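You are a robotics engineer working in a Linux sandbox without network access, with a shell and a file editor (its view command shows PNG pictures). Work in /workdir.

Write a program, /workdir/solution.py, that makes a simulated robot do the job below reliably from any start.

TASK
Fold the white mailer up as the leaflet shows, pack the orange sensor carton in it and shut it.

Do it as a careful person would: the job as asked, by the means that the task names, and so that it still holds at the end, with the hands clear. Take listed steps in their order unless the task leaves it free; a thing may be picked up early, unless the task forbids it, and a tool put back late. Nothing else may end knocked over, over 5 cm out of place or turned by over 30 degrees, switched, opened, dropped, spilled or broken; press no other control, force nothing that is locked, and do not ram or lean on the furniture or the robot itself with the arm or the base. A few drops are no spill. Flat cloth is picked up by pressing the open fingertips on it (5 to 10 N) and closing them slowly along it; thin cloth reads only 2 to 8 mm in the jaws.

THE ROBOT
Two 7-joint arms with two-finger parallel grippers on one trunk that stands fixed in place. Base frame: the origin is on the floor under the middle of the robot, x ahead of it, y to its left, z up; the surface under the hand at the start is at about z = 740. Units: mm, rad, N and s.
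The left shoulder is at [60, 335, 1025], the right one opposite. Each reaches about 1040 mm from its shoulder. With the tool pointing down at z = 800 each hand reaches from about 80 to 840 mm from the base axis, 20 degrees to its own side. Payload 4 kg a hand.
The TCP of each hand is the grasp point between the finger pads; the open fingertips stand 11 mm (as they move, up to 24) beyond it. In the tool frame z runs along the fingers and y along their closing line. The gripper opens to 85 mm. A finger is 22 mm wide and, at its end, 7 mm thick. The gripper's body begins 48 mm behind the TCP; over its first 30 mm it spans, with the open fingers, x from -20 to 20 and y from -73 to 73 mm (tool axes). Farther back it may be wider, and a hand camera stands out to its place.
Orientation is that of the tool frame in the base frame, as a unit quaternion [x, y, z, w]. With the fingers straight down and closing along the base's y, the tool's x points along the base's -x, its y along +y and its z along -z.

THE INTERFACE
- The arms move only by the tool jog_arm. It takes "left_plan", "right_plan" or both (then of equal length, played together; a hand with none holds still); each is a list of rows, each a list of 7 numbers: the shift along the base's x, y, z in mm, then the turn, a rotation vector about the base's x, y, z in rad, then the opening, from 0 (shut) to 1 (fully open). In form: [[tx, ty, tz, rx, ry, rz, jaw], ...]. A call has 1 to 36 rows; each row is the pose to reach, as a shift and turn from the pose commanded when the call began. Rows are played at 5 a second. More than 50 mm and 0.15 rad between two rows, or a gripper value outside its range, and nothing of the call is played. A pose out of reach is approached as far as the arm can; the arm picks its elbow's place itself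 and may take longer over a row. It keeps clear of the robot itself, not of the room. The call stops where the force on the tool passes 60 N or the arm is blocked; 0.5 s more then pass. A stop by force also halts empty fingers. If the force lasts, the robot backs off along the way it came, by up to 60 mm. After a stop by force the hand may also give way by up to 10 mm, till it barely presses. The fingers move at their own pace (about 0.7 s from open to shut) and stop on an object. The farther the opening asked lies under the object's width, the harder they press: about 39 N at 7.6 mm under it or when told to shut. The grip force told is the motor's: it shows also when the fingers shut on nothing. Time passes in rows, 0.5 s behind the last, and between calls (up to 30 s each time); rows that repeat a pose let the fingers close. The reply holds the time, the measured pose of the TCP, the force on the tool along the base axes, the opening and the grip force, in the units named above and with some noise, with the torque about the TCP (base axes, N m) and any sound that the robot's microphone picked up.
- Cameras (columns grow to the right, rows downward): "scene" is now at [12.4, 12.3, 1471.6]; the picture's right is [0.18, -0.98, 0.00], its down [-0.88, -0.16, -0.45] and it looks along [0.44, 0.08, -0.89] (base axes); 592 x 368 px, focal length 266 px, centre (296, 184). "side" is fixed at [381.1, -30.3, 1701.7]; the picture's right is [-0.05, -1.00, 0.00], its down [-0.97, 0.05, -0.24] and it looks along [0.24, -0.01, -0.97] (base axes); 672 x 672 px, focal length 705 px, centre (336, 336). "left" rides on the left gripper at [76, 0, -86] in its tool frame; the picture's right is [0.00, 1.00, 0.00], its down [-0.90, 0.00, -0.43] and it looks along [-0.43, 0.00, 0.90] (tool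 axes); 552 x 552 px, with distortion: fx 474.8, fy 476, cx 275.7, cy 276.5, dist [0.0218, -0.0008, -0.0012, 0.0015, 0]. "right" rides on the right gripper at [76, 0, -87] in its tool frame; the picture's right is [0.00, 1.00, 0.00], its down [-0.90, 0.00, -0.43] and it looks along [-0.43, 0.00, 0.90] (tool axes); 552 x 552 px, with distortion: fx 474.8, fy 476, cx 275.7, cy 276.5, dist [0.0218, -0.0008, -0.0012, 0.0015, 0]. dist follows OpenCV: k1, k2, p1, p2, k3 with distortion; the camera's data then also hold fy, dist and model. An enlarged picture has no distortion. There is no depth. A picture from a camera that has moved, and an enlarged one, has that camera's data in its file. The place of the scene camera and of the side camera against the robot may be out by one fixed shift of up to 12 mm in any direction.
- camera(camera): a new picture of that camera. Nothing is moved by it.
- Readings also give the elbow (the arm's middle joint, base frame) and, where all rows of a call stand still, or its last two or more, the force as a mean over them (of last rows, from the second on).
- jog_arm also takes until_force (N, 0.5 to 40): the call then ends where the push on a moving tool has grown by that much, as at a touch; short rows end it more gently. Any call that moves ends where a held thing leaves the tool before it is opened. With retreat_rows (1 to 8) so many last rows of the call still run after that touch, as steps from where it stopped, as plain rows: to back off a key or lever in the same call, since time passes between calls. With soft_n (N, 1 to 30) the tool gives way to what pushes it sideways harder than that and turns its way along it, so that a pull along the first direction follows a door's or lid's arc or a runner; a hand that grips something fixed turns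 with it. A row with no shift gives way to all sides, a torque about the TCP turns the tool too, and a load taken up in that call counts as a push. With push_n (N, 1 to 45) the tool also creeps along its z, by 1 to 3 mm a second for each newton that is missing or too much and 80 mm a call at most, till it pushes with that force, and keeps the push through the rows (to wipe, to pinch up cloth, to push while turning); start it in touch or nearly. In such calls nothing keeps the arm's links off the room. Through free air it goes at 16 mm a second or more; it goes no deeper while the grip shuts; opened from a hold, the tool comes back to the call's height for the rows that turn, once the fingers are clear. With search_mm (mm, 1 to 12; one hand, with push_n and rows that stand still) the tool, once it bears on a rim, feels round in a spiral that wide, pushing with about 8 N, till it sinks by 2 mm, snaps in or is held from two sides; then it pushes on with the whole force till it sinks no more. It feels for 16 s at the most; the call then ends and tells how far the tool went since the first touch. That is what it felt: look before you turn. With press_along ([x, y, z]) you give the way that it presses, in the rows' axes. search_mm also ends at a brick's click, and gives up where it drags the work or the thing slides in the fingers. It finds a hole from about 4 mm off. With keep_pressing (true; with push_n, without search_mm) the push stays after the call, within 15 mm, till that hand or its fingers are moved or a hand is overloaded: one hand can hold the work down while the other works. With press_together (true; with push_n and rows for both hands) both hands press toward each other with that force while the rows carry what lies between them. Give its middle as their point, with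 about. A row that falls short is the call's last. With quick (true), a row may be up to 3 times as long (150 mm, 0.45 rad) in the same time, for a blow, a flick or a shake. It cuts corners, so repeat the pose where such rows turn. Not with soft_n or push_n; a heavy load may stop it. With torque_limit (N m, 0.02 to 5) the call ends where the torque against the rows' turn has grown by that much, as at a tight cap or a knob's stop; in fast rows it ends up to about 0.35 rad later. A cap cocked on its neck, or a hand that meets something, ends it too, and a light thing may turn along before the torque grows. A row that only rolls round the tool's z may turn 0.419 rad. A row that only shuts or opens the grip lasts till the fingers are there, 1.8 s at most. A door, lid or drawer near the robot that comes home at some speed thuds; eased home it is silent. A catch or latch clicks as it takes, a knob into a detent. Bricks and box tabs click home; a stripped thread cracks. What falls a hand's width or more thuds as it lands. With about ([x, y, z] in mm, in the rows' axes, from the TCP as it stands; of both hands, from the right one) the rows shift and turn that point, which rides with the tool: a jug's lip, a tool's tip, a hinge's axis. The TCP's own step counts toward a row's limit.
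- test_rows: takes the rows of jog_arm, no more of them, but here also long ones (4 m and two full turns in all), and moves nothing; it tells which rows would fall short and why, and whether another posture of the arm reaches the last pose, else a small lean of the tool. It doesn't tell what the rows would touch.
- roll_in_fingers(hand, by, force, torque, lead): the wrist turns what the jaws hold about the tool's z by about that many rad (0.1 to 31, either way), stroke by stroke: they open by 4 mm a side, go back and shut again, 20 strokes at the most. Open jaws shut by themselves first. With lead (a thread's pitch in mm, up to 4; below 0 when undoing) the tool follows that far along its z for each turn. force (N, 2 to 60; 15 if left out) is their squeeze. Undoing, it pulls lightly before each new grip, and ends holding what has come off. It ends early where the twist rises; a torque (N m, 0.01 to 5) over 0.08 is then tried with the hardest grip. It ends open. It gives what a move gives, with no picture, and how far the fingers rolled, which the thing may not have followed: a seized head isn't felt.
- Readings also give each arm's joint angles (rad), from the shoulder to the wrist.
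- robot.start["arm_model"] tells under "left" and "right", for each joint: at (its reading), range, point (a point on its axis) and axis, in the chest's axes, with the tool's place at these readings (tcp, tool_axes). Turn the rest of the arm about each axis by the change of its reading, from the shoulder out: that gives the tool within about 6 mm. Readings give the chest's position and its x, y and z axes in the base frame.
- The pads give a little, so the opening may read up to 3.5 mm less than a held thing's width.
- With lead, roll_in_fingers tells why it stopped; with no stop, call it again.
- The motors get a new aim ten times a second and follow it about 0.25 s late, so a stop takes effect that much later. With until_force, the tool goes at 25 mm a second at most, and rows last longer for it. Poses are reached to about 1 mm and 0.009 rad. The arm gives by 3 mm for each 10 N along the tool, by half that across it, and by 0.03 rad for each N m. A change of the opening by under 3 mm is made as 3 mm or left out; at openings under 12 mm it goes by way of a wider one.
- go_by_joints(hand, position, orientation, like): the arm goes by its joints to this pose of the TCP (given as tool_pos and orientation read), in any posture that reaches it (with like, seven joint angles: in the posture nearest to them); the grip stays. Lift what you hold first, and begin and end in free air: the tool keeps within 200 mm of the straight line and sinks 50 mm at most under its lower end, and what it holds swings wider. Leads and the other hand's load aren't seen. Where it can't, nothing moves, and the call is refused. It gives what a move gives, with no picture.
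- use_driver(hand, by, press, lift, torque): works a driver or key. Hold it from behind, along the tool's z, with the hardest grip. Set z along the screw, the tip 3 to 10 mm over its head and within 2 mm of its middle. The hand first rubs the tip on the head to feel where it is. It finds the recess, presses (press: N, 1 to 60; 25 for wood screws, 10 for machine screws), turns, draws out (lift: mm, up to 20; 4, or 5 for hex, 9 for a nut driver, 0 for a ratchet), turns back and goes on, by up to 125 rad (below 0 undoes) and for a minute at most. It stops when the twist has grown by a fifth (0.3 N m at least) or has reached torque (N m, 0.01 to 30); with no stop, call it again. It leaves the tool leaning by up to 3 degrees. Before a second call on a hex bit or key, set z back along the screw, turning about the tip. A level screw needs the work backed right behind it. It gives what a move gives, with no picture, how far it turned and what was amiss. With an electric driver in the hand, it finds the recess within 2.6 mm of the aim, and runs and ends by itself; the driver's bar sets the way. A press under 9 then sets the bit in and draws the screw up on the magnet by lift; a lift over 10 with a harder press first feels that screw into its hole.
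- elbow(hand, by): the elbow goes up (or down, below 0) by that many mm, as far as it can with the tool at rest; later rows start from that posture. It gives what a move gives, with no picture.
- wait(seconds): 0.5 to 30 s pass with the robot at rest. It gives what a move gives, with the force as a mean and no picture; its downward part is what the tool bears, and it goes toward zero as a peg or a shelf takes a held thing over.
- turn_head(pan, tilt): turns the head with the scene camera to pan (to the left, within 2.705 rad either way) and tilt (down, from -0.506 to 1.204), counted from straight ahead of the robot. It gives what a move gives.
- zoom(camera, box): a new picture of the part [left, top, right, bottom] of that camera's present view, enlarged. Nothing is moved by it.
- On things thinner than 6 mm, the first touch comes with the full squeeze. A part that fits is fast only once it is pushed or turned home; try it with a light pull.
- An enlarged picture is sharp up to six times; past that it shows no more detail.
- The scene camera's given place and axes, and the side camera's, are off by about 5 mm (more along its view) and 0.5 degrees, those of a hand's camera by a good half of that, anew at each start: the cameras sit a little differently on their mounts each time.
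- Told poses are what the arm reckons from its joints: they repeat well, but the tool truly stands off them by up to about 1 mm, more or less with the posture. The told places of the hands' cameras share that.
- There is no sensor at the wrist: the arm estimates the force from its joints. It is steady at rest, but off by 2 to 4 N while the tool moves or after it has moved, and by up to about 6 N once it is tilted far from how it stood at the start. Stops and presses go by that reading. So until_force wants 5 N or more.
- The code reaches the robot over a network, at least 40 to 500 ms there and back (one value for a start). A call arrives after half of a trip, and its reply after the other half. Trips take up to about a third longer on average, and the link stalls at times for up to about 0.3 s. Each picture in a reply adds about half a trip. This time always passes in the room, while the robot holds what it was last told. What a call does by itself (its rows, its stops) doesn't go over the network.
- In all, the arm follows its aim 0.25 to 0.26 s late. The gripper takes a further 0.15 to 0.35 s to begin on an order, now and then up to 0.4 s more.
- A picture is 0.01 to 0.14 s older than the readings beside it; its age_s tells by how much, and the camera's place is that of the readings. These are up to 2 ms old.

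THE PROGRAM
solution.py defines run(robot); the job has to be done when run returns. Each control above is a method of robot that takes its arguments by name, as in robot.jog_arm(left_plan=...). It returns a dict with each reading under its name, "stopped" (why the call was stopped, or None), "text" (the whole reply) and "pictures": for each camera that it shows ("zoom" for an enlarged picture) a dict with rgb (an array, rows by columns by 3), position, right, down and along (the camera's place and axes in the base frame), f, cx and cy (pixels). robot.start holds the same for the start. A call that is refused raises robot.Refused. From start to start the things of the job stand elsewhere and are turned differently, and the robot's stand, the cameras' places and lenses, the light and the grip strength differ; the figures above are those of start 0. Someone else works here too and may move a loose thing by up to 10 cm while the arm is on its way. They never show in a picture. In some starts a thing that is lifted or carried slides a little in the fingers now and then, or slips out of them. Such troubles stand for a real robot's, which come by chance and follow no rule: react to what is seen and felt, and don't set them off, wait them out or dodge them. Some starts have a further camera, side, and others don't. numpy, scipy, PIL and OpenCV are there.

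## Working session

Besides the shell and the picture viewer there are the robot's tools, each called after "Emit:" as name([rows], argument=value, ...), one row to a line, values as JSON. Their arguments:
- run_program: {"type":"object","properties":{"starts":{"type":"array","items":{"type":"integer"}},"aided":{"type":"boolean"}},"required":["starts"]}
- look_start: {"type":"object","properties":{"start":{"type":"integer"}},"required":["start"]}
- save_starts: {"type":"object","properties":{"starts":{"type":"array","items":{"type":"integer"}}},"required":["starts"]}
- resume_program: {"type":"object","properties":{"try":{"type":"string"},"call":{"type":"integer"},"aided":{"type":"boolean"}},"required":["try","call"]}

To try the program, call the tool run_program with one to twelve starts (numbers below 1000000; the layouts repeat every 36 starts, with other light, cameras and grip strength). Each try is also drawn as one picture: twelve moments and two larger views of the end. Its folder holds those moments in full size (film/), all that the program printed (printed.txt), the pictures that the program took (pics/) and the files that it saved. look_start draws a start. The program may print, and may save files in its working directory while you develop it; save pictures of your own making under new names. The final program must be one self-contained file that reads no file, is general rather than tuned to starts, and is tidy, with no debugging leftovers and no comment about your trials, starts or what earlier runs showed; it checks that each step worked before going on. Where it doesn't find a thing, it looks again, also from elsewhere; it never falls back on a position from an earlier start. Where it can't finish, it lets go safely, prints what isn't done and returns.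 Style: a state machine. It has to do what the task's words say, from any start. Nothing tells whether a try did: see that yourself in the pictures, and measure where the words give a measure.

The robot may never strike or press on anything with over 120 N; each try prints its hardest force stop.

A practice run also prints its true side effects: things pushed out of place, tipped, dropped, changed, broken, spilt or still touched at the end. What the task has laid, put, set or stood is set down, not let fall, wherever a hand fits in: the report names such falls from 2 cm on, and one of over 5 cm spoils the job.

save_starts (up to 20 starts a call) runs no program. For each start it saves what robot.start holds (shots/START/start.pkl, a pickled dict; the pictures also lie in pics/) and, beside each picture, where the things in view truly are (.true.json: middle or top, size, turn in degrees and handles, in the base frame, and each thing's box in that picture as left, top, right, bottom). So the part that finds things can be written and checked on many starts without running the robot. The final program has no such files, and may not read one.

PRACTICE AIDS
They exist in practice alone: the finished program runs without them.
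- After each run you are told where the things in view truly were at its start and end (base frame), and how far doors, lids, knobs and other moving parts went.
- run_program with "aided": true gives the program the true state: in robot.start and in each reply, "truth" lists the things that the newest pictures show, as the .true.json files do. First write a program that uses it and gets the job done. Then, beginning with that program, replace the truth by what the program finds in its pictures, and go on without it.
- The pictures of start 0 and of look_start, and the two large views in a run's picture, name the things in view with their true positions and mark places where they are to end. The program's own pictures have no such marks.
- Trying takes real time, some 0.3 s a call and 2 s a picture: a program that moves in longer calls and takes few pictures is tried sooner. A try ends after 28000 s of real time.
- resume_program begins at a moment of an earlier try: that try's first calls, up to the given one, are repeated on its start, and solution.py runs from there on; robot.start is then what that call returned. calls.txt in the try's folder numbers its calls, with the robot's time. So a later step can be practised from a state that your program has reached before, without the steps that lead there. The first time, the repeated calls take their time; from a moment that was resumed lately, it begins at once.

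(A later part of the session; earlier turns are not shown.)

```bash
cd /workdir; cat src/a_base.py src/b_model.py src/c_arm.py
```

```text
"""Folds the white mailer, packs the orange sensor carton in it and shuts it.

Lengths are in mm, hinge angles and leans in degrees, headings in rad.
The mailer's frame has its origin under the middle of its floor, x along its length and y toward the lid.
A side is -1 (left) or +1 (right); it names a hand, and the side of the mailer where that hand works.
"""
import re
from collections import Counter, namedtuple
from contextlib import suppress
from enum import Enum

import cv2
import numpy as np
from numpy import degrees as deg, radians as rad
from scipy.spatial.transform import Rotation

TABLE_Z = 740.0
CARD = 3.0
CARTON = np.array([100.0, 42.0, 28.0])
FULL_OPENING = 85.3
PINCH = CARD  # the opening of fingers that are told to shut on the card
LEFT, RIGHT = -1, 1
SIDES = (LEFT, RIGHT)
HAND = {LEFT: "left", RIGHT: "right"}
EX, EY, EZ = np.eye(3)


class Setback(Exception):
    """A step did not go as meant; the scene has to be looked at again."""


class OutOfReach(Setback):
    """An arm fell short of a pose."""


# ---------------------------------------------------------------- geometry

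def vec(*values):
    return np.array(values, float)


def unit(v):
    v = np.asarray(v, float)
    return v / np.linalg.norm(v, axis=-1, keepdims=True)


def sind(angle):
    return np.sin(rad(angle))


def cosd(angle):
    return np.cos(rad(angle))


def wrap(angle):
    return (angle + np.pi) % (2 * np.pi) - np.pi


def rot(vector):
    return cv2.Rodrigues(np.asarray(vector, float))[0]


def rotvec(matrix):
    return Rotation.from_matrix(matrix).as_rotvec()


def heading(angle):
    return vec(np.cos(angle), np.sin(angle), 0)


def axes(z, x):
    """Tool axes with the fingers along z and the camera on the side of x."""
    z = unit(z)
    x = unit(x - z * (x @ z))
    return np.stack([x, np.cross(z, x), z], 1)


def tip_length(opening):
    """How far the fingertips stand beyond the TCP at this opening."""
    return np.sqrt(57.5 ** 2 - (37 - (FULL_OPENING - opening) / 2) ** 2) - 33


Pose = namedtuple("Pose", "at axes jaw")


class Frame:
    """A place and heading on the table."""

    def __init__(self, x, y, yaw):
        self.place = vec(x, y, yaw)
        self.origin = vec(x, y, TABLE_Z)
        self.yaw = yaw
        self.turn = rot(EZ * yaw)

    def to_base(self, points):
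        return np.asarray(points, float) @ self.turn.T + self.origin

    def from_base(self, points):
        return (points - self.origin) @ self.turn

    def tool(self, tip, along, camera, opening=0, pad=None, jaw=None):
        """The pose that has the fingertips' middle at tip, or the inner edge of the fingertip that lies toward pad.

        jaw is the opening to ask for, where that is not the one that the fingers will have.
        """
        local = axes(along, camera)
        across = 0 if pad is None else np.sign(local[:, 1] @ pad) * opening / 2
        at = self.to_base(np.asarray(tip, float) - local @ vec(0, across, tip_length(opening)))
        if jaw is None:
            jaw = 0 if opening == PINCH else opening
        return Pose(at, self.turn @ local, jaw)

    def offset(self, other):
        """How far the mailer's rim moves from this frame to the other, at the most."""
        return np.linalg.norm(self.origin - other.origin) + 150 * abs(wrap(self.yaw - other.yaw))


# ---------------------------------------------------------------- the mailer

Panel = namedtuple("Panel", "parent hinge axis outline")


def cut_blank():
    """The panels of the flat blank, each after the one that it hangs on."""
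    panels = {}

    def add(name, parent, hinge, axis, outline):
        outline = np.array(outline, float)
        if cv2.contourArea(outline.astype(np.float32), True) < 0:
            outline = outline[::-1]
        panels[name] = Panel(parent, vec(*hinge, CARD / 2), vec(*axis, 0), outline)

    def rect(x0, x1, y0, y1):
        return [(x0, y0), (x1, y0), (x1, y1), (x0, y1)]

    def arc(x, y, radius, start, end):
        return [(x + radius * cosd(a), y + radius * sind(a)) for a in np.linspace(start, end, 6)]

    add("floor", None, (0, 0), (1, 0), rect(-88.3, 88.3, -51.5, 51.5))
    add("front", "floor", (0, -51.5), (-1, 0),
        [(85.8, -106.7), (85.8, -51.5), (-85.8, -51.5), (-85.8, -106.7)] + arc(0, -106.7, 11, 180, 0))
    add("back", "floor", (0, 51.5), (1, 0), rect(-85.8, 85.8, 51.5, 106.5))
    add("lid", "back", (0, 106.5), (1, 0), rect(-77.7, 77.7, 106.5, 206.1))
    add("tuck", "lid", (0, 206.1), (1, 0),
        [(-72.3, 206.1), (72.3, 206.1)] + arc(50.3, 233, 22, 0, 90) + arc(-50.3, 233, 22, 90, 180))
    ear = np.array([(85.8, 54.7), (129.5, 54.7), (132.6, 58), (132.6, 88.7), (108, 103), (85.8, 104.7)])
    inner = [(150.1, -49), (203.8, -46), (203.8, -9), (206.8, -8), (206.8, 8), (203.8, 9), (203.8, 46), (150.1, 49)]
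    wing = [(77.7, 109.5), (85, 110.5), (100, 120), (112, 135), (123.3, 151.5), (123.3, 183.5), (77.7, 199.5)]
    for s in SIDES:
        for name, parent, x, outline in (
                ("front ear", "front", 85, ear * (1, -1)),
                ("back ear", "back", 85, ear),
                ("outer", "floor", 88.3, rect(88.3, 143.2, -53, 53)),
                ("ridge", ("outer", s), 143.2, rect(143.2, 150.1, -50, 50)),
                ("inner", ("ridge", s), 150.1, inner),
                ("wing", "lid", 77, wing)):
            add((name, s), parent, (s * x, 0), (0, -s), np.array(outline) * (s, 1))
    return panels


PANELS = cut_blank()
HINGES = list(PANELS)[1:]
BEND_RANGES = {"front": (0, 120), "back": (0, 120), "lid": (-16, 92), "tuck": (-20, 112), "front ear": (-40, 128),
               "back ear": (-40, 128), "outer": (0, 92), "inner": (0, 184), "wing": (-4, 128)}
CHART_ORIGIN, CHART_SCALE = vec(-215, -115), 2


def chart_panels():
    """A picture of the flat blank that holds each panel's number, and -1 beside it."""
    chart = np.full((380 * CHART_SCALE, 430 * CHART_SCALE), -1, np.int16)
    for number, panel in enumerate(PANELS.values()):
        corners = ((panel.outline - CHART_ORIGIN) * CHART_SCALE - 0.5) * 16
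        cv2.fillPoly(chart, [np.int32(corners)], number, shift=4)
    return chart


CHART = chart_panels()


def panel_at(flat):
    cell = np.clip((flat[..., :2] - CHART_ORIGIN) * CHART_SCALE, 0, vec(*CHART.shape[::-1]) - 1).astype(int)
    return CHART[cell[..., 1], cell[..., 0]]


def sample_rims(step=6.0):
    """Points along all outlines: their panel's number, place, outward direction, and whether the card is cut there."""
    rims = []
    for number, panel in enumerate(PANELS.values()):
        for a, b in zip(panel.outline, np.roll(panel.outline, -1, 0)):
            count = int(round(np.linalg.norm(b - a) / step))
            along = unit(b - a)
            rims += [(number, *(a + (b - a) * (i + 0.5) / count), 0, along[1], -along[0], 0) for i in range(count)]
    rims = np.array(rims)
    places, outward = rims[:, 1:4], rims[:, 4:]
    return rims[:, 0].astype(int), places, outward, panel_at(places + outward) < 0


RIM_PANEL, RIM_PLACE, RIM_OUTWARD, RIM_CUT = sample_rims()
SHEET = vec(*[(x, y, CARD / 2) for x in range(-203, 204, 14) for y in range(-102, 255, 14)])
SHEET = np.r_[SHEET[panel_at(SHEET) >= 0], RIM_PLACE[::2] - RIM_OUTWARD[::2]]


class Mailer:
    """Where the mailer lies and how far each of its hinges is bent."""

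    def __init__(self, frame, bends=None):
        self.frame = frame
        self.bends = {name: 0.0 for name in PANELS} | (bends or {})
        placed = {None: (frame.turn, frame.origin)}
        for name, panel in PANELS.items():
            turn, shift = placed[panel.parent]
            bend = rot(panel.axis * rad(self.bends[name]))
            placed[name] = (turn @ bend, shift + turn @ (panel.hinge - bend @ panel.hinge))
        self.turns = np.array([placed[name][0] for name in PANELS])
        self.shifts = np.array([placed[name][1] for name in PANELS])

    def __getitem__(self, name):
        return self.bends[name]

    def bent(self, bends):
        return Mailer(self.frame, self.bends | bends)

    def moved(self, frame):
        return Mailer(frame, self.bends)

    def place(self, panel, flat):
        """Where points of the flat blank are now; panel holds their panels' numbers."""
        return np.einsum("...ij,...j->...i", self.turns[panel], flat) + self.shifts[panel]

    def cloud(self):
        """Points all over the card."""
        return self.place(panel_at(SHEET), SHEET)

    def faces(self):
        """The outlines of both faces of every panel."""
        return [self.place(number, np.c_[panel.outline, np.full(len(panel.outline), z)])
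                for number, panel in enumerate(PANELS.values()) for z in (0, CARD)]

    def first_hit(self, eye, rays):
        """For each ray, the multiple of it at which it meets the mailer, or infinity."""
        start = np.einsum("pij,pi->pj", self.turns, eye - self.shifts)[:, None]
        along = np.einsum("pij,ni->pnj", self.turns, rays)
        hits = []
        for z in (0, CARD):
            reach = (z - start[..., 2]) / (along[..., 2] + 1e-9)
            on_panel = panel_at(start + along * reach[..., None]) == np.arange(len(PANELS))[:, None]
            hits.append(np.where(on_panel, reach, np.inf).min(0))
        return np.minimum(*hits)




def roll(mailer, side):
    """How far a side's inner wall is turned against its outer wall."""
    return mailer["ridge", side] + mailer["inner", side]
# ---------------------------------------------------------------- the arms

FINGER_BALLS = [7, 8, 9, 12, 13, 14]


def hand_balls(pose):
    """Balls (x, y, z, radius) that cover a hand with its camera and wrist."""
    half, tip = pose.jaw / 2, tip_length(pose.jaw)
    balls = [(0, 0, -85, 42), (0, 0, -125, 44), (0, 0, -165, 46), (0, 0, -205, 50),
             (81, 0, -100, 33), (55, 0, -100, 26), (-40, 0, -102, 30)]
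    for s in SIDES:
        balls += [(0, s * (half + 4), tip - 8, 12), (0, s * (half + 6), tip - 26, 14),
                  (0, s * (half * 0.8 + 22), tip - 48, 18), (0, s * 50, -58, 26), (60, s * 24, -155, 31)]
    balls = np.array(balls, float)
    return np.c_[balls[:, :3] @ pose.axes.T + pose.at, balls[:, 3]]


def ball_gap(a, b):
    return (np.linalg.norm(a[:, None, :3] - b[:, :3], axis=2) - a[:, None, 3] - b[:, 3]).min()


def over_table(balls):
    return (balls[:, 2] - balls[:, 3]).min() - TABLE_Z


class Arm:
    """The kinematics of one arm."""

    def __init__(self, model, chest, chest_axes):
        self.zero = np.array(model["at"])
        self.limits = np.array(model["range"])
        self.points = np.array(model["point"]) @ chest_axes + chest
        self.joint_axes = unit(model["axis"]) @ chest_axes
        self.tcp = np.array(model["tcp"]) @ chest_axes + chest
        tool_axes = np.array(model["tool_axes"]) @ chest_axes
        self.tool_axes = axes(tool_axes[2], tool_axes[0])
        self.span = np.linalg.norm(np.diff(self.points[1::2], axis=0), axis=1).sum()
        self.hand_length = np.linalg.norm(self.tcp - self.points[5])

    def forward(self, joints):
        """The tool's place and axes, and a point and the axis of each joint."""
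        turn, shift = np.eye(3), np.zeros(3)
        points, joint_axes = np.empty((2, 7, 3))
        for i, angle in enumerate(joints - self.zero):
            points[i], joint_axes[i] = turn @ self.points[i] + shift, turn @ self.joint_axes[i]
            turn = turn @ rot(self.joint_axes[i] * angle)
            shift = points[i] - turn @ self.points[i]
        return turn @ self.tcp + shift, turn @ self.tool_axes, points, joint_axes

    def follow(self, pose, joints):
        """The joints that the arm comes to from these for the pose, or None."""
        if self.slack(pose) < 0:
            return None
        low, high = self.limits.T
        for i in range(40):
            at, tool_axes, points, joint_axes = self.forward(joints)
            error = np.r_[(pose.at - at) / 300, cv2.Rodrigues(pose.axes @ tool_axes.T)[0].ravel()]
            if np.abs(error).max() < 1e-3 and i > 8:
                break
            jacobian = np.r_[np.cross(joint_axes, at - points).T / 300, joint_axes.T]
            inverse = jacobian.T @ np.linalg.inv(jacobian @ jacobian.T + 1e-3 * np.eye(6))
            off_limits = -0.3 * ((2 * joints - low - high) / (high - low)) ** 7
            step = inverse @ error + (np.eye(7) - inverse @ jacobian) @ off_limits
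            joints = np.clip(joints + step * min(1, 0.4 / (np.abs(step).max() + 1e-9)), low, high)
        return joints if np.abs(error).max() < 5e-3 else None

    def reach(self, pose, joints):
        """Like follow, but the wrist may roll the other way round."""
        found = [self.follow(pose, np.r_[joints[:6], roll]) for roll in (joints[6], 0, -1.8, 1.8)]
        return min((q for q in found if q is not None), default=None,
                   key=lambda q: 0.3 * np.abs(q - joints)[:6].sum() - 5 * min(self.margin(q), 0.4))

    def slack(self, pose):
        """How far the wrist is from being too near to the shoulder, or too far from it."""
        distance = np.linalg.norm(pose.at - pose.axes[:, 2] * self.hand_length - self.points[1])
        return min(distance - 0.35 * self.span, self.span - 3 - distance)

    def margin(self, joints):
        return np.minimum(joints - self.limits[:, 0], self.limits[:, 1] - joints).min()

    def balls(self, joints, pose):
        """Balls that cover the arm and its hand."""
        points = self.forward(joints)[2]
        links = np.r_[np.linspace(points[1], points[3], 12), np.linspace(points[3], points[5], 10)]
        return np.r_[np.c_[links, np.full(len(links), 58)], hand_balls(pose)]


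def between(a, b, share):
    return Pose(a.at + (b.at - a.at) * share, rot(rotvec(b.axes @ a.axes.T) * share) @ a.axes, b.jaw)


def raised(pose, by):
    return pose._replace(at=pose.at + EZ * by)


def rest_pose(side):
    return Pose(vec(420, -side * 400, TABLE_Z + 300), axes(-EZ, EX), 30)


class Body:
    """The robot's two hands, moved along ways of poses in the base frame."""

    def __init__(self, robot):
        self.robot, self.reading, self.clicks = robot, robot.start, 0
        chest = np.array(robot.start["chest position"]), np.array(robot.start["chest axes"])
        self.arms = {s: Arm(robot.start["arm_model"][HAND[s]], *chest) for s in SIDES}
        self.aim = {s: self.pose(s) for s in SIDES}

    def call(self, control, **arguments):
        try:
            reply = getattr(self.robot, control)(**arguments)
        except self.robot.Refused as refusal:
            raise Setback(f"{control} was refused: {refusal}")
        if "left_tool_pos" in reply:
            self.reading = reply
        self.clicks += "click" in reply["text"]
        return reply

    def read(self, side, name):
        return np.array(self.reading[f"{HAND[side]}_{name}"], float)

    def pose(self, side):
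        return Pose(self.read(side, "tool_pos"), Rotation.from_quat(self.read(side, "orientation")).as_matrix(),
                    self.width(side))

    def width(self, side):
        return float(self.read(side, "gripper_width"))

    def holds(self, side):
        return self.width(side) > self.aim[side].jaw + 1.5

    def joints(self, side):
        return self.read(side, "joint angles")

    def balls(self, side):
        return self.arms[side].balls(self.joints(side), self.pose(side))

    def settle(self, side):
        """Takes the hand's measured pose as the one that it was last told."""
        self.aim[side] = self.pose(side)._replace(jaw=self.aim[side].jaw)

    def wait(self, seconds):
        self.call("wait", seconds=seconds)

    def go(self, side, way, step=30, **options):
        return self.go_both({side: way}, step, **options)

    def go_both(self, ways, step=30, turn=0.12, **options):
        """Moves the hands through their poses in step; returns whether they got to the end without a touch."""
        rows = self.cut_into_rows(ways, step, turn)
        while rows:
            batch = []
            for row in rows[:36]:
                if any(np.linalg.norm(rotvec(row[s].axes @ self.aim[s].axes.T)) > 2.9 for s in ways):
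                    break
                batch.append(row)
            plans = {HAND[s] + "_plan": [self.plan_row(s, row[s]) for row in batch] for s in ways}
            reply = self.call("jog_arm", **plans, **options)
            if reply["stopped"]:
                rows = rows[self.note_stop(batch, reply["stopped"]):]
                if "as much as was asked" in reply["stopped"]:
                    return False
                if "left the tool" not in reply["stopped"]:
                    raise Setback(reply["stopped"].split(";")[0])
            else:
                self.aim.update(batch[-1])
                rows = rows[len(batch):]
                if "short by" in reply["text"]:
                    for side in ways:
                        self.settle(side)
                    raise OutOfReach("a pose was out of reach")
        return True

    def cut_into_rows(self, ways, step, turn):
        rows, last = [], {s: self.aim[s] for s in ways}
        for i in range(max(map(len, ways.values()))):
            goal = {s: way[min(i, len(way) - 1)] for s, way in ways.items()}
            count = max(max(np.linalg.norm(goal[s].at - last[s].at) / step,
                            np.linalg.norm(rotvec(goal[s].axes @ last[s].axes.T)) / turn) for s in ways)
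            count = max(1, int(np.ceil(count - 1e-6)))
            rows += [{s: between(last[s], goal[s], (k + 1) / count) for s in ways} for k in range(count)]
            last = goal
        return rows

    def plan_row(self, side, pose):
        aim = self.aim[side]
        return np.r_[pose.at - aim.at, rotvec(pose.axes @ aim.axes.T), np.clip(pose.jaw / FULL_OPENING, 0, 1)].tolist()

    def note_stop(self, batch, reason):
        """Works out where a stopped call has left each hand's aim; returns how many rows were played in full."""
        row = re.search(r"row (\d+)", reason)
        played = min(int(row.group(1)) if row else len(batch), len(batch)) - 1
        for side in SIDES:
            if side not in batch[0]:
                self.settle(side)
                continue
            a, b = batch[played - 1][side] if played else self.aim[side], batch[played][side]
            line = b.at - a.at
            share = np.clip((self.pose(side).at - a.at) @ line / max(line @ line, 1e-6), -3, 1)
            self.aim[side] = between(a, b, max(share, 0))._replace(at=a.at + line * share)
        return played

    def bear_down(self, side, force):
        """The hand presses down, and keeps doing so until it is moved again."""
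        self.go(side, [self.aim[side]] * 3, push_n=force, keep_pressing=True, press_along=[0, 0, -1])
        self.settle(side)

    def route(self, side, goal, room):
        """A way to the goal, as low as leaves the hand some room; room tells how much its balls have."""
        arm, start, joints = self.arms[side], self.aim[side], self.joints(side)
        end = arm.reach(goal, joints)
        if end is None:
            raise Setback("a pose is out of reach")
        shares = np.arange(1, 9) / 8
        turns = [arm.forward(joints + (end - joints) * share)[1] for share in shares[:-1]] + [goal.axes]
        wanted = min(25, room(hand_balls(start)), room(hand_balls(goal))) - 3
        top, best = max(start.at[2], goal.at[2]), (-np.inf, None)
        for height in (None, top, top + 50, top + 100, top + 160):
            a, b = (pose if height is None else raised(pose, height - pose.at[2]) for pose in (start, goal))
            way = [Pose(a.at + (b.at - a.at) * share, turn, goal.jaw) for share, turn in zip(shares, turns)]
            way = [a] * (a is not start) + way + [goal] * (b is not goal)
            checks = [between(p, q, share) for p, q in zip([start] + way, way) for share in (0.33, 0.67, 1)]
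            least = min(room(hand_balls(pose)) if arm.slack(pose) > 0 else -999 for pose in checks)
            if least >= wanted:
                return way
            best = max(best, (least, way), key=lambda entry: entry[0])
        return best[1]

    def travel(self, goals, room):
        """Takes hands through free air to their goals."""
        ways = {}
        for side, goal in goals.items():
            self.settle(side)
            other = self.balls(-side)
            way = self.route(side, goal, lambda balls: min(room(balls), ball_gap(balls, other)))
            ways[side] = way
        self.go_both(ways, step=48, turn=0.145)
        for side in goals:
            self.settle(side)
```

```bash
cd /workdir; cat src/f_stance.py src/g_plan.py
```

```text
# ---------------------------------------------------------------- hand poses at the mailer

# A stance is one way of putting a hand to a task: pose(frame, *key) gives its poses, keys those worth checking.
Stance = namedtuple("Stance", "side pose keys")
Flap = namedtuple("Flap", "hinge out length opening push")

FLAPS = {"front": Flap(vec(28, -51.5, 0), -EY, 55.2, 0, 16),
         "tuck": Flap(vec(0, 206.1, 0), EY, 48.9, 0, 16),
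         **{("inner", s): Flap(vec(s * 146.8, -3, 0), s * EX, 57, 32, 12) for s in SIDES}}
FINGER_HALF_WIDTH = 11


def inward(side, slope):
    """Fingers that point at the mailer from one side and down by this slope."""
    return vec(-side * cosd(slope), 0, -sind(slope))


def lifter(name, side, camera=1):
    """The side of the upright fingers against a flap's edge, at a radius and angle about its hinge."""
    flap = FLAPS[name]

    def pose(frame, radius, angle, rise=-0.5):
        reach = radius * cosd(angle) + FINGER_HALF_WIDTH
        return frame.tool(flap.hinge + flap.out * reach + EZ * (radius * sind(angle) + rise),
                          -EZ, camera * flap.out, flap.opening)

    return Stance(side, pose, [(flap.length + 5, 0, 70), (flap.length + 5, 0), (flap.length, 90)])


def pincher(name, side, camera, shift=np.zeros(3)):
    """Upright fingers astride a flap, their middle so far out from its hinge."""
    flap = FLAPS[name]

    def pose(frame, out, z, opening=PINCH):
        return frame.tool(flap.hinge + shift + flap.out * out + EZ * z, -EZ, camera * np.cross(EZ, flap.out), opening)

    return Stance(side, pose, [(18, 85, 70), (18, 18, 70), (0, 20)])


def lid_swinger(side):
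    """The pinched tuck flap, on its arc about the back wall's hinge."""
    def pose(frame, angle, opening=PINCH, depth=18, out=0):
        lean = np.clip(angle - 100, 0, 20)
        up = vec(0, -sind(lean), cosd(lean))
        radius = 154.6 + np.interp(angle, (0, 5, 30, 60), (0, 2, 2, 1))
        tip = vec(0, 51.5 + radius * cosd(angle) + out, 1.5 + radius * sind(angle)) + up * depth
        return frame.tool(tip, -up, side * EX, opening)

    return Stance(side, pose, [(0, 70, 85, 18), (0, 70, 18, 18), (30,), (60,), (100,), (130,), (155,)])


def wall_pusher(wall, side):
    """The side of the shut fingers against the outside of the front (-1) or back (+1) wall."""
    along = vec(0, -wall * sind(15), -cosd(15))

    def pose(frame, y, z):
        return frame.tool(vec(side * 28, wall * y, z) + axes(along, wall * EY)[:, 0] * FINGER_HALF_WIDTH,
                          along, wall * EY)

    return Stance(side, pose, [(125, 225 if wall > 0 else 90), (125, 35), (52, 45), (10, 17)])


def ear_folder(wall, side):
    """Level fingers from the side; y is where the pad of the finger nearer to the mailer's middle is."""
    def pose(frame, x, y, opening=32, rise=0):
        return frame.tool((side * x, wall * y, 25 + rise), inward(side, 19), EZ, opening, pad=-wall * EY)

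    return Stance(side, pose, [(150, 95, 12), (57, 48, 4)])


def wing_folder(side):
    """Level fingers from the side at the height of the upright lid; y is where the front finger's pad is."""
    def pose(frame, x, y, opening=32, jaw=None):
        return frame.tool((side * x, y, 117), inward(side, 19), -EZ, opening, pad=-EY, jaw=jaw)

    return Stance(side, pose, [(160, 75), (49, 48, 4)])


def leaning_holders(point, side):
    """Shut fingers on a point of the flat blank, leaning toward their own arm to leave room for the other hand."""
    def stance(swing, camera):
        def pose(frame, rise):
            wrist = heading(rad(swing - side * 90) - frame.yaw)
            return frame.tool(vec(*point, rise + 7 * cosd(50)), -wrist * cosd(50) - EZ * sind(50),
                              camera * side * np.cross(wrist, EZ))
        return Stance(side, pose, [(70,), (0,)])

    return [stance(swing, camera) for camera in (1, -1) for swing in (0, -35, 35)]


def flap_holder(side):
    """Open fingers on the flat side flap."""
    def pose(frame, rise):
        return frame.tool((side * 170, 0, rise + 7 * cosd(60)), inward(side, 60), EZ, 74)

    return Stance(side, pose, [(70,), (0,)])


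def floor_holder(side):
    """Shut fingers on the floor, between the standing front and back walls."""
    def pose(frame, rise):
        return frame.tool((side * 22, -8, rise + 1), inward(side, 82) + EY * 0.11, -EY)

    return Stance(side, pose, [(90,), (0,)])


def wall_holder(side, x=55, slope=77):
    """Fingers astride the standing front wall, leaning toward their own arm."""
    def pose(frame, z, opening=PINCH):
        return frame.tool((side * x, -51.5, z), inward(side, slope), side * EX, opening)

    return Stance(side, pose, [(110, 30), (32,)])


def ridge_holder(side):
    """Open fingers on the ridge of a finished side wall."""
    def pose(frame, rise):
        return frame.tool((side * 95, -5, 56.5 + rise), inward(side, 68), side * EX, 66)

    return Stance(side, pose, [(70,), (0,)])


def ridge_presser(side):
    """The flat end of the shut fingers across a side wall's ridge."""
    def pose(frame, x, z):
        return frame.tool((side * x, -10, z), vec(0, 0.21, -1), side * EX)

    return Stance(side, pose, [(185, 130), (78, 48)])


def wall_roller(side):
    """Upright fingers that take a side wall between them; x is where the inner finger's pad is."""
    def pose(frame, x, z, opening=62, jaw=None):
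        return frame.tool((side * x, -12, z), -EZ, -EY, opening, pad=-side * EX, jaw=jaw)

    return Stance(side, pose, [(160, 125), (160, 62), (56, 26, 38)])


def on_tuck(lid, tuck, radius):
    """Where a fingertip is that touches the outside of the tuck flap, with the back wall upright."""
    return vec(0, 51.5 - 99.6 * sind(lid) - radius * sind(lid + tuck) + 5 * cosd(lid + tuck),
               53 + 99.6 * cosd(lid) + radius * cosd(lid + tuck) + 5 * sind(lid + tuck))


def tuck_bender(side):
    """The shut fingers' tips, upright."""
    def pose(frame, y, z):
        return frame.tool((0, y, z), -EZ, side * EX)

    return Stance(side, pose, [(90, 235), (15, 145)])


def lid_shutter(side):
    """Upright open fingers: the front one guides the tuck flap, the rear one presses the lid; y is the front pad's."""
    def pose(frame, y, z, opening=62):
        return frame.tool((0, y, z), -EZ, side * EX, opening, pad=-EY)

    return Stance(side, pose, [(60, 190), (-56, 53, 70)])


def lift_stances(name):
    """The lifters and holders among which to choose for the front wall or the tuck flap."""
    point = {"front": (28, 24), "tuck": (0, 140)}[name]
    return ([lifter(name, side, camera) for camera in (1, -1) for side in SIDES],
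            [stance for side in SIDES for stance in leaning_holders(point, side)])


def swing_stances():
    return [lid_swinger(side) for side in SIDES], [flap_holder(side) for side in SIDES]


def push_stances(wall):
    return [wall_pusher(wall, side) for side in SIDES], [flap_holder(side) for side in SIDES]


def ear_stances(side):
    return [ear_folder(1, side)], [flap_holder(-side), floor_holder(-side)]


def side_stances(side):
    """What one hand has to reach once the front and back walls stand."""
    return [ear_folder(1, side), ear_folder(-1, side), wing_folder(side), lifter(("inner", side), side),
            floor_holder(side)]


def grasp_pose(carton, camera, rise, jaw=None):
    """Upright fingers across the carton, their tips half way down its sides."""
    tip = EZ * (carton.size[2] - 13 + rise)
    return carton.frame.tool(tip, -EZ, camera * EX, carton.size[1], jaw=jaw or carton.size[1] - 5)


# ---------------------------------------------------------------- planning

AMPLE = 20.0  # mm of room that are enough
PIVOT = vec(0, 55, 0)  # the point about which the blank sweeps the least of the table
FOOTPRINT = RIM_PLACE[RIM_CUT][::3]
WALLS_UP = {"front": 90, "back": 90}
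FLOOR_CORNERS = vec(*[(x, y, 0) for x in (-88, 88) for y in (-52, 52)])


def carton_balls(carton):
    middles = [(x, 0, carton.size[2] - 22) for x in (-36, -18, 0, 18, 36)]
    return np.c_[carton.frame.to_base(middles), np.full(5, 26)]


def footprint(bends):
    """The rim points that lie low while the mailer is bent like this, in its frame."""
    points = Mailer(Frame(0, 0, 0), bends).place(RIM_PANEL, RIM_PLACE)[::3] - EZ * TABLE_Z
    return points[points[:, 2] < 70]


class Planner:
    """Chooses places on the table, and stances, that the arms can serve."""

    def __init__(self, arms, table):
        self.arms, self.table = arms, table
        self.posture = {s: arms[s].follow(rest_pose(s), vec(0, 0.3, 0, 1.7, 0, 1.2, 0)) for s in SIDES}

    def trace(self, side, poses):
        """For each pose in turn, the room that the arm has, and its balls; ends where the arm can't follow."""
        arm, joints, solve = self.arms[side], self.posture[side], self.arms[side].reach
        for pose in poses:
            joints, solve = solve(pose, joints), arm.follow
            if joints is None:
                yield -np.inf, hand_balls(pose)
                return
            balls = arm.balls(joints, pose)
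            yield min(arm.slack(pose) + 8, 140 * arm.margin(joints), self.table.room(balls) + 10), balls

    def rate(self, frame, stance):
        """The least room that the stance has, and all the balls that it fills."""
        rooms, balls = zip(*self.trace(stance.side, [stance.pose(frame, *key) for key in stance.keys]))
        return min(rooms), balls

    def pair(self, frame, workers, holders):
        """The room, worker and holder of the first pair that has ample room, or else of the best one."""
        rated, best = {}, (-np.inf, None, None)
        for worker in workers:
            work_room, work_balls = self.rate(frame, worker)
            for number, holder in enumerate(holders):
                if holder.side == worker.side or work_room <= best[0]:
                    continue
                if number not in rated:
                    rated[number] = self.rate(frame, holder)
                hold_room, hold_balls = rated[number]
                pose = holder.pose(frame, 0)
                support = self.table.inside[self.table.cells(pose.at + pose.axes[:, 2] * 20)]
                gap = min(ball_gap(balls, hold_balls[-1]) for balls in work_balls)
                room = min(work_room, hold_room, support + 5, gap + 12)
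                if room >= AMPLE:
                    return room, worker, holder
                best = max(best, (room, worker, holder), key=lambda entry: entry[0])
        return best

    def lies_well(self, frame, points):
        """The room of a mailer with this footprint: clear of other things, and with its floor on the table."""
        table = self.table
        return min(table.from_things[table.cells(frame.to_base(points))].min(),
                   table.inside[table.cells(frame.to_base(FLOOR_CORNERS))].min() + 20)

    @staticmethod
    def first_ample(frames, rooms):
        """The first frame at which all rooms are ample, or else the best of them."""
        best = (-np.inf, None)
        for frame in frames:
            least = np.inf
            for room in rooms:
                least = min(least, room(frame))
                if least <= best[0]:
                    break
            else:
                best = (least, frame)
                if least >= AMPLE:
                    break
        if best[0] < 0:
            raise Setback("there is no room on the table to fold the mailer")
        return best[1]

    def viewpoints(self, mailer):
        """The hand that has a close look at the blank, and its three poses for that."""
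        middle = mailer.frame.to_base(PIVOT)
        side, poses = LEFT if middle[1] > 0 else RIGHT, []
        for camera in (-EY, EX, EY):
            choices = [Pose(middle + camera * 60 + EZ * 205 - EX * back, axes(-EZ, camera), FULL_OPENING)
                       for back in range(0, 300, 20)]
            poses.append(max(choices, key=lambda pose: min(self.arms[side].slack(pose),
                                                           self.table.room(hand_balls(pose)), 30)))
        return side, poses

    def wall_station(self):
        """Where the front and back walls are raised: with the lid away from the robot, or as nearly so as fits."""
        places = [(x, y, turn) for x in range(370, 480, 15) for y in range(-160, 161, 20) for turn in range(-60, 61, 15)]
        places.sort(key=lambda p: abs(p[0] - 430) + 0.4 * abs(p[1] + 20) + 3 * abs(p[2]))
        behind = np.r_[footprint({}), [(x, 280, 0) for x in (-30, 0, 30)]]
        choices = [swing_stances(), push_stances(1), push_stances(-1), lift_stances("tuck"), lift_stances("front")]
        return self.first_ample((Frame(x, y, rad(turn - 90)) for x, y, turn in places),
                                [lambda frame: self.lies_well(frame, behind)]
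                                + [lambda frame, choice=choice: self.pair(frame, *choice)[0] for choice in choices])

    def side_station(self, near):
        """Where the rest is done: square in front of the robot, so that both hands can come from the sides."""
        frames = [Frame(x, y, rad(-90)) for x in range(400, 480, 15) for y in range(-120, 101, 20)]
        frames.sort(key=lambda frame: min(frame.offset(near), 40) * 3 + frame.offset(Frame(430, -20, rad(-90))))
        points = footprint(WALLS_UP)
        stances = [stance for side in SIDES for stance in side_stances(side)]
        return self.first_ample(frames, [lambda frame: self.lies_well(frame, points)]
                                + [lambda frame, stance=stance: self.rate(frame, stance)[0] for stance in stances])

    def slides(self, mailer, goal, carton=None):
        """For each way round that is worth trying, the frames through which to slide the mailer to the goal."""
        start, table, points = mailer.frame, self.table, footprint(mailer.bends)
        a, b = start.to_base(PIVOT), goal.to_base(PIVOT)
        shares = np.linspace(0, 1, 21)[:, None]
        short, found = wrap(goal.yaw - start.yaw), []
        for turn in [short] + [short - np.sign(short) * 2 * np.pi] * int(abs(short) > 2.2):
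            best = (np.inf, None)
            for timing in ((0, 1), (0.25, 0.75), (0, 0.5), (0.5, 1)):
                yaws = start.yaw + turn * np.interp(shares[:, 0], timing, (0, 1))
                turns = np.array([rot(EZ * yaw) for yaw in yaws])
                around = np.einsum("tij,nj->tni", turns, points - PIVOT)
                for detour in table_grid((-120, -120), (121, 121), 30).reshape(-1, 3) * (1, 1, 0):
                    pivots = a + (b - a) * shares + detour * np.interp(shares, (0, 0.3, 0.7, 1), (0, 1, 1, 0))
                    swept = around + pivots[:, None]
                    room = np.minimum(table.from_things[table.cells(swept)], swept[..., 0] - 130).min(1)
                    room = np.minimum(room, table.inside[table.cells(pivots)] - 70)
                    if carton is not None:
                        apart = np.linalg.norm(swept[:, :, None, :2] - carton_balls(carton)[::2, :2], axis=3)
                        room = np.minimum(room, apart.min((1, 2)) - 20)
                    length = np.linalg.norm(np.diff(pivots, axis=0), axis=1).sum() + 60 * abs(turn) + 20 * timing[0]
                    cost = length + (np.maximum(25 - room, 0) ** 2).sum() + np.maximum(pivots[:, 0] - 540, 0).sum() / 8
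                    if cost < best[0]:
                        best = (cost, [Frame(*o[:2], yaw) for o, yaw in zip(pivots - turns @ PIVOT, yaws)])
            found.append(best)
        return [frames for cost, frames in sorted(found, key=lambda entry: entry[0])
                if cost < min(entry[0] for entry in found) + 400]

    def steering(self, mailer, flaps, goal, carton=None):
        """The flap, stance and frames with which one hand brings the mailer farthest toward the goal."""
        best = ((-1, 0), None)
        for frames in self.slides(mailer, goal, carton):
            for name in flaps:
                for stance in (pincher(name, side, camera) for side in SIDES for camera in (1, -1)):
                    poses = [stance.pose(frames[0], *key) for key in stance.keys]
                    poses += [stance.pose(frame, 0, 20) for frame in frames[1:]]
                    rooms = np.minimum.accumulate([room for room, _ in self.trace(stance.side, poses)])
                    count = (rooms > 5).sum()
                    merit = (count, rooms[count - 1])
                    if count > len(stance.keys) and merit > best[0]:
                        best = (merit, (name, stance, frames[:count - len(stance.keys) + 1]))
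        return best[1]

    def first_flap(self, mailer, goal):
        """The flap to raise first, to have something to steer the blank by."""
        def merit(name):
            steering = self.steering(mailer, [name], goal)
            room = self.pair(mailer.frame, *lift_stances(name))[0]
            return (-np.inf, 0) if steering is None else (min(room, AMPLE), len(steering[2]))

        return max(("front", "tuck"), key=merit)

    def busy_area(self, mailer, flap, wall_station, side_station):
        """For each cell of the table, how far it is from where the mailer and the hands will pass low."""
        table = self.table
        busy = np.zeros(table.inside.shape, np.uint8)
        first = self.steering(mailer, [flap], wall_station)
        slides = [Mailer(frame) for frame in (first[2] if first else []) + [mailer.frame, wall_station]]
        slides += [Mailer(frame, WALLS_UP) for frame in self.slides(Mailer(wall_station, WALLS_UP), side_station)[0]]
        for slid in slides:
            busy[table.cells(slid.cloud())] = 1
        busy = cv2.morphologyEx(busy, cv2.MORPH_CLOSE, np.ones((9, 9), np.uint8))
        stances = [(mailer.frame, self.pair(mailer.frame, *lift_stances(flap))[1])]
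        stances += [(wall_station, lifter(name, LEFT)) for name in ("front", "tuck")]
        stances += [(side_station, stance) for side in SIDES for stance in side_stances(side)]
        for frame, stance in stances:
            for ball in np.concatenate([hand_balls(stance.pose(frame, *key)) for key in stance.keys] if stance else [[]]):
                above = max(ball[2] - TABLE_Z - CARTON[2] - 4, 0)
                if above < ball[3]:
                    radius = np.sqrt(ball[3] ** 2 - above ** 2) / table.CELL
                    cv2.circle(busy, np.int32(table.cells(ball))[::-1], int(radius), 1, -1)
        return table.distance(busy > 0)

    def parked_room(self, carton, from_busy):
        table = self.table
        rim = vec(*[(x, y, 0) for x in np.linspace(-0.5, 0.5, 5) for y in (-0.5, 0.5)]) * carton.size
        cells = table.cells(carton.frame.to_base(rim))
        return min(from_busy[cells].min(), table.from_things[cells].min(), table.inside[cells].min() + 5)

    def grasp(self, cartons, sides=SIDES):
        """The room, side and camera direction with which one hand best takes the carton through these places."""
        def room(side, camera):
            poses = [grasp_pose(carton, camera, rise, 70) for carton in cartons for rise in (0, 70)]
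            return min(room for room, _ in self.trace(side, poses))

        return max(((min(room(side, camera), 2 * AMPLE), side, camera) for side in sides for camera in (1, -1)),
                   key=lambda entry: entry[0])

    def parking(self, carton, from_busy):
        """A place for the carton that is out of the way, and not farther off than need be."""
        turns = rad(np.arange(-90, 91, 22.5))
        places = [carton._replace(frame=Frame(x, y, carton.frame.yaw + turn))
                  for x, y, _ in table_grid((220, -520), (800, 560), 16).reshape(-1, 3)
                  if from_busy[self.table.cells(vec(x, y))] > 20 and self.table.inside[self.table.cells(vec(x, y))] > 20
                  for turn in turns]
        merits = [min(self.parked_room(place, from_busy), 25) - 0.01 * place.frame.offset(carton.frame)
                  for place in places]
        for number in np.argsort(merits)[::-1][:400]:
            if self.grasp([carton, places[number]])[0] > 8:
                return places[number]
        raise Setback("there is no place for the carton out of the way")
```

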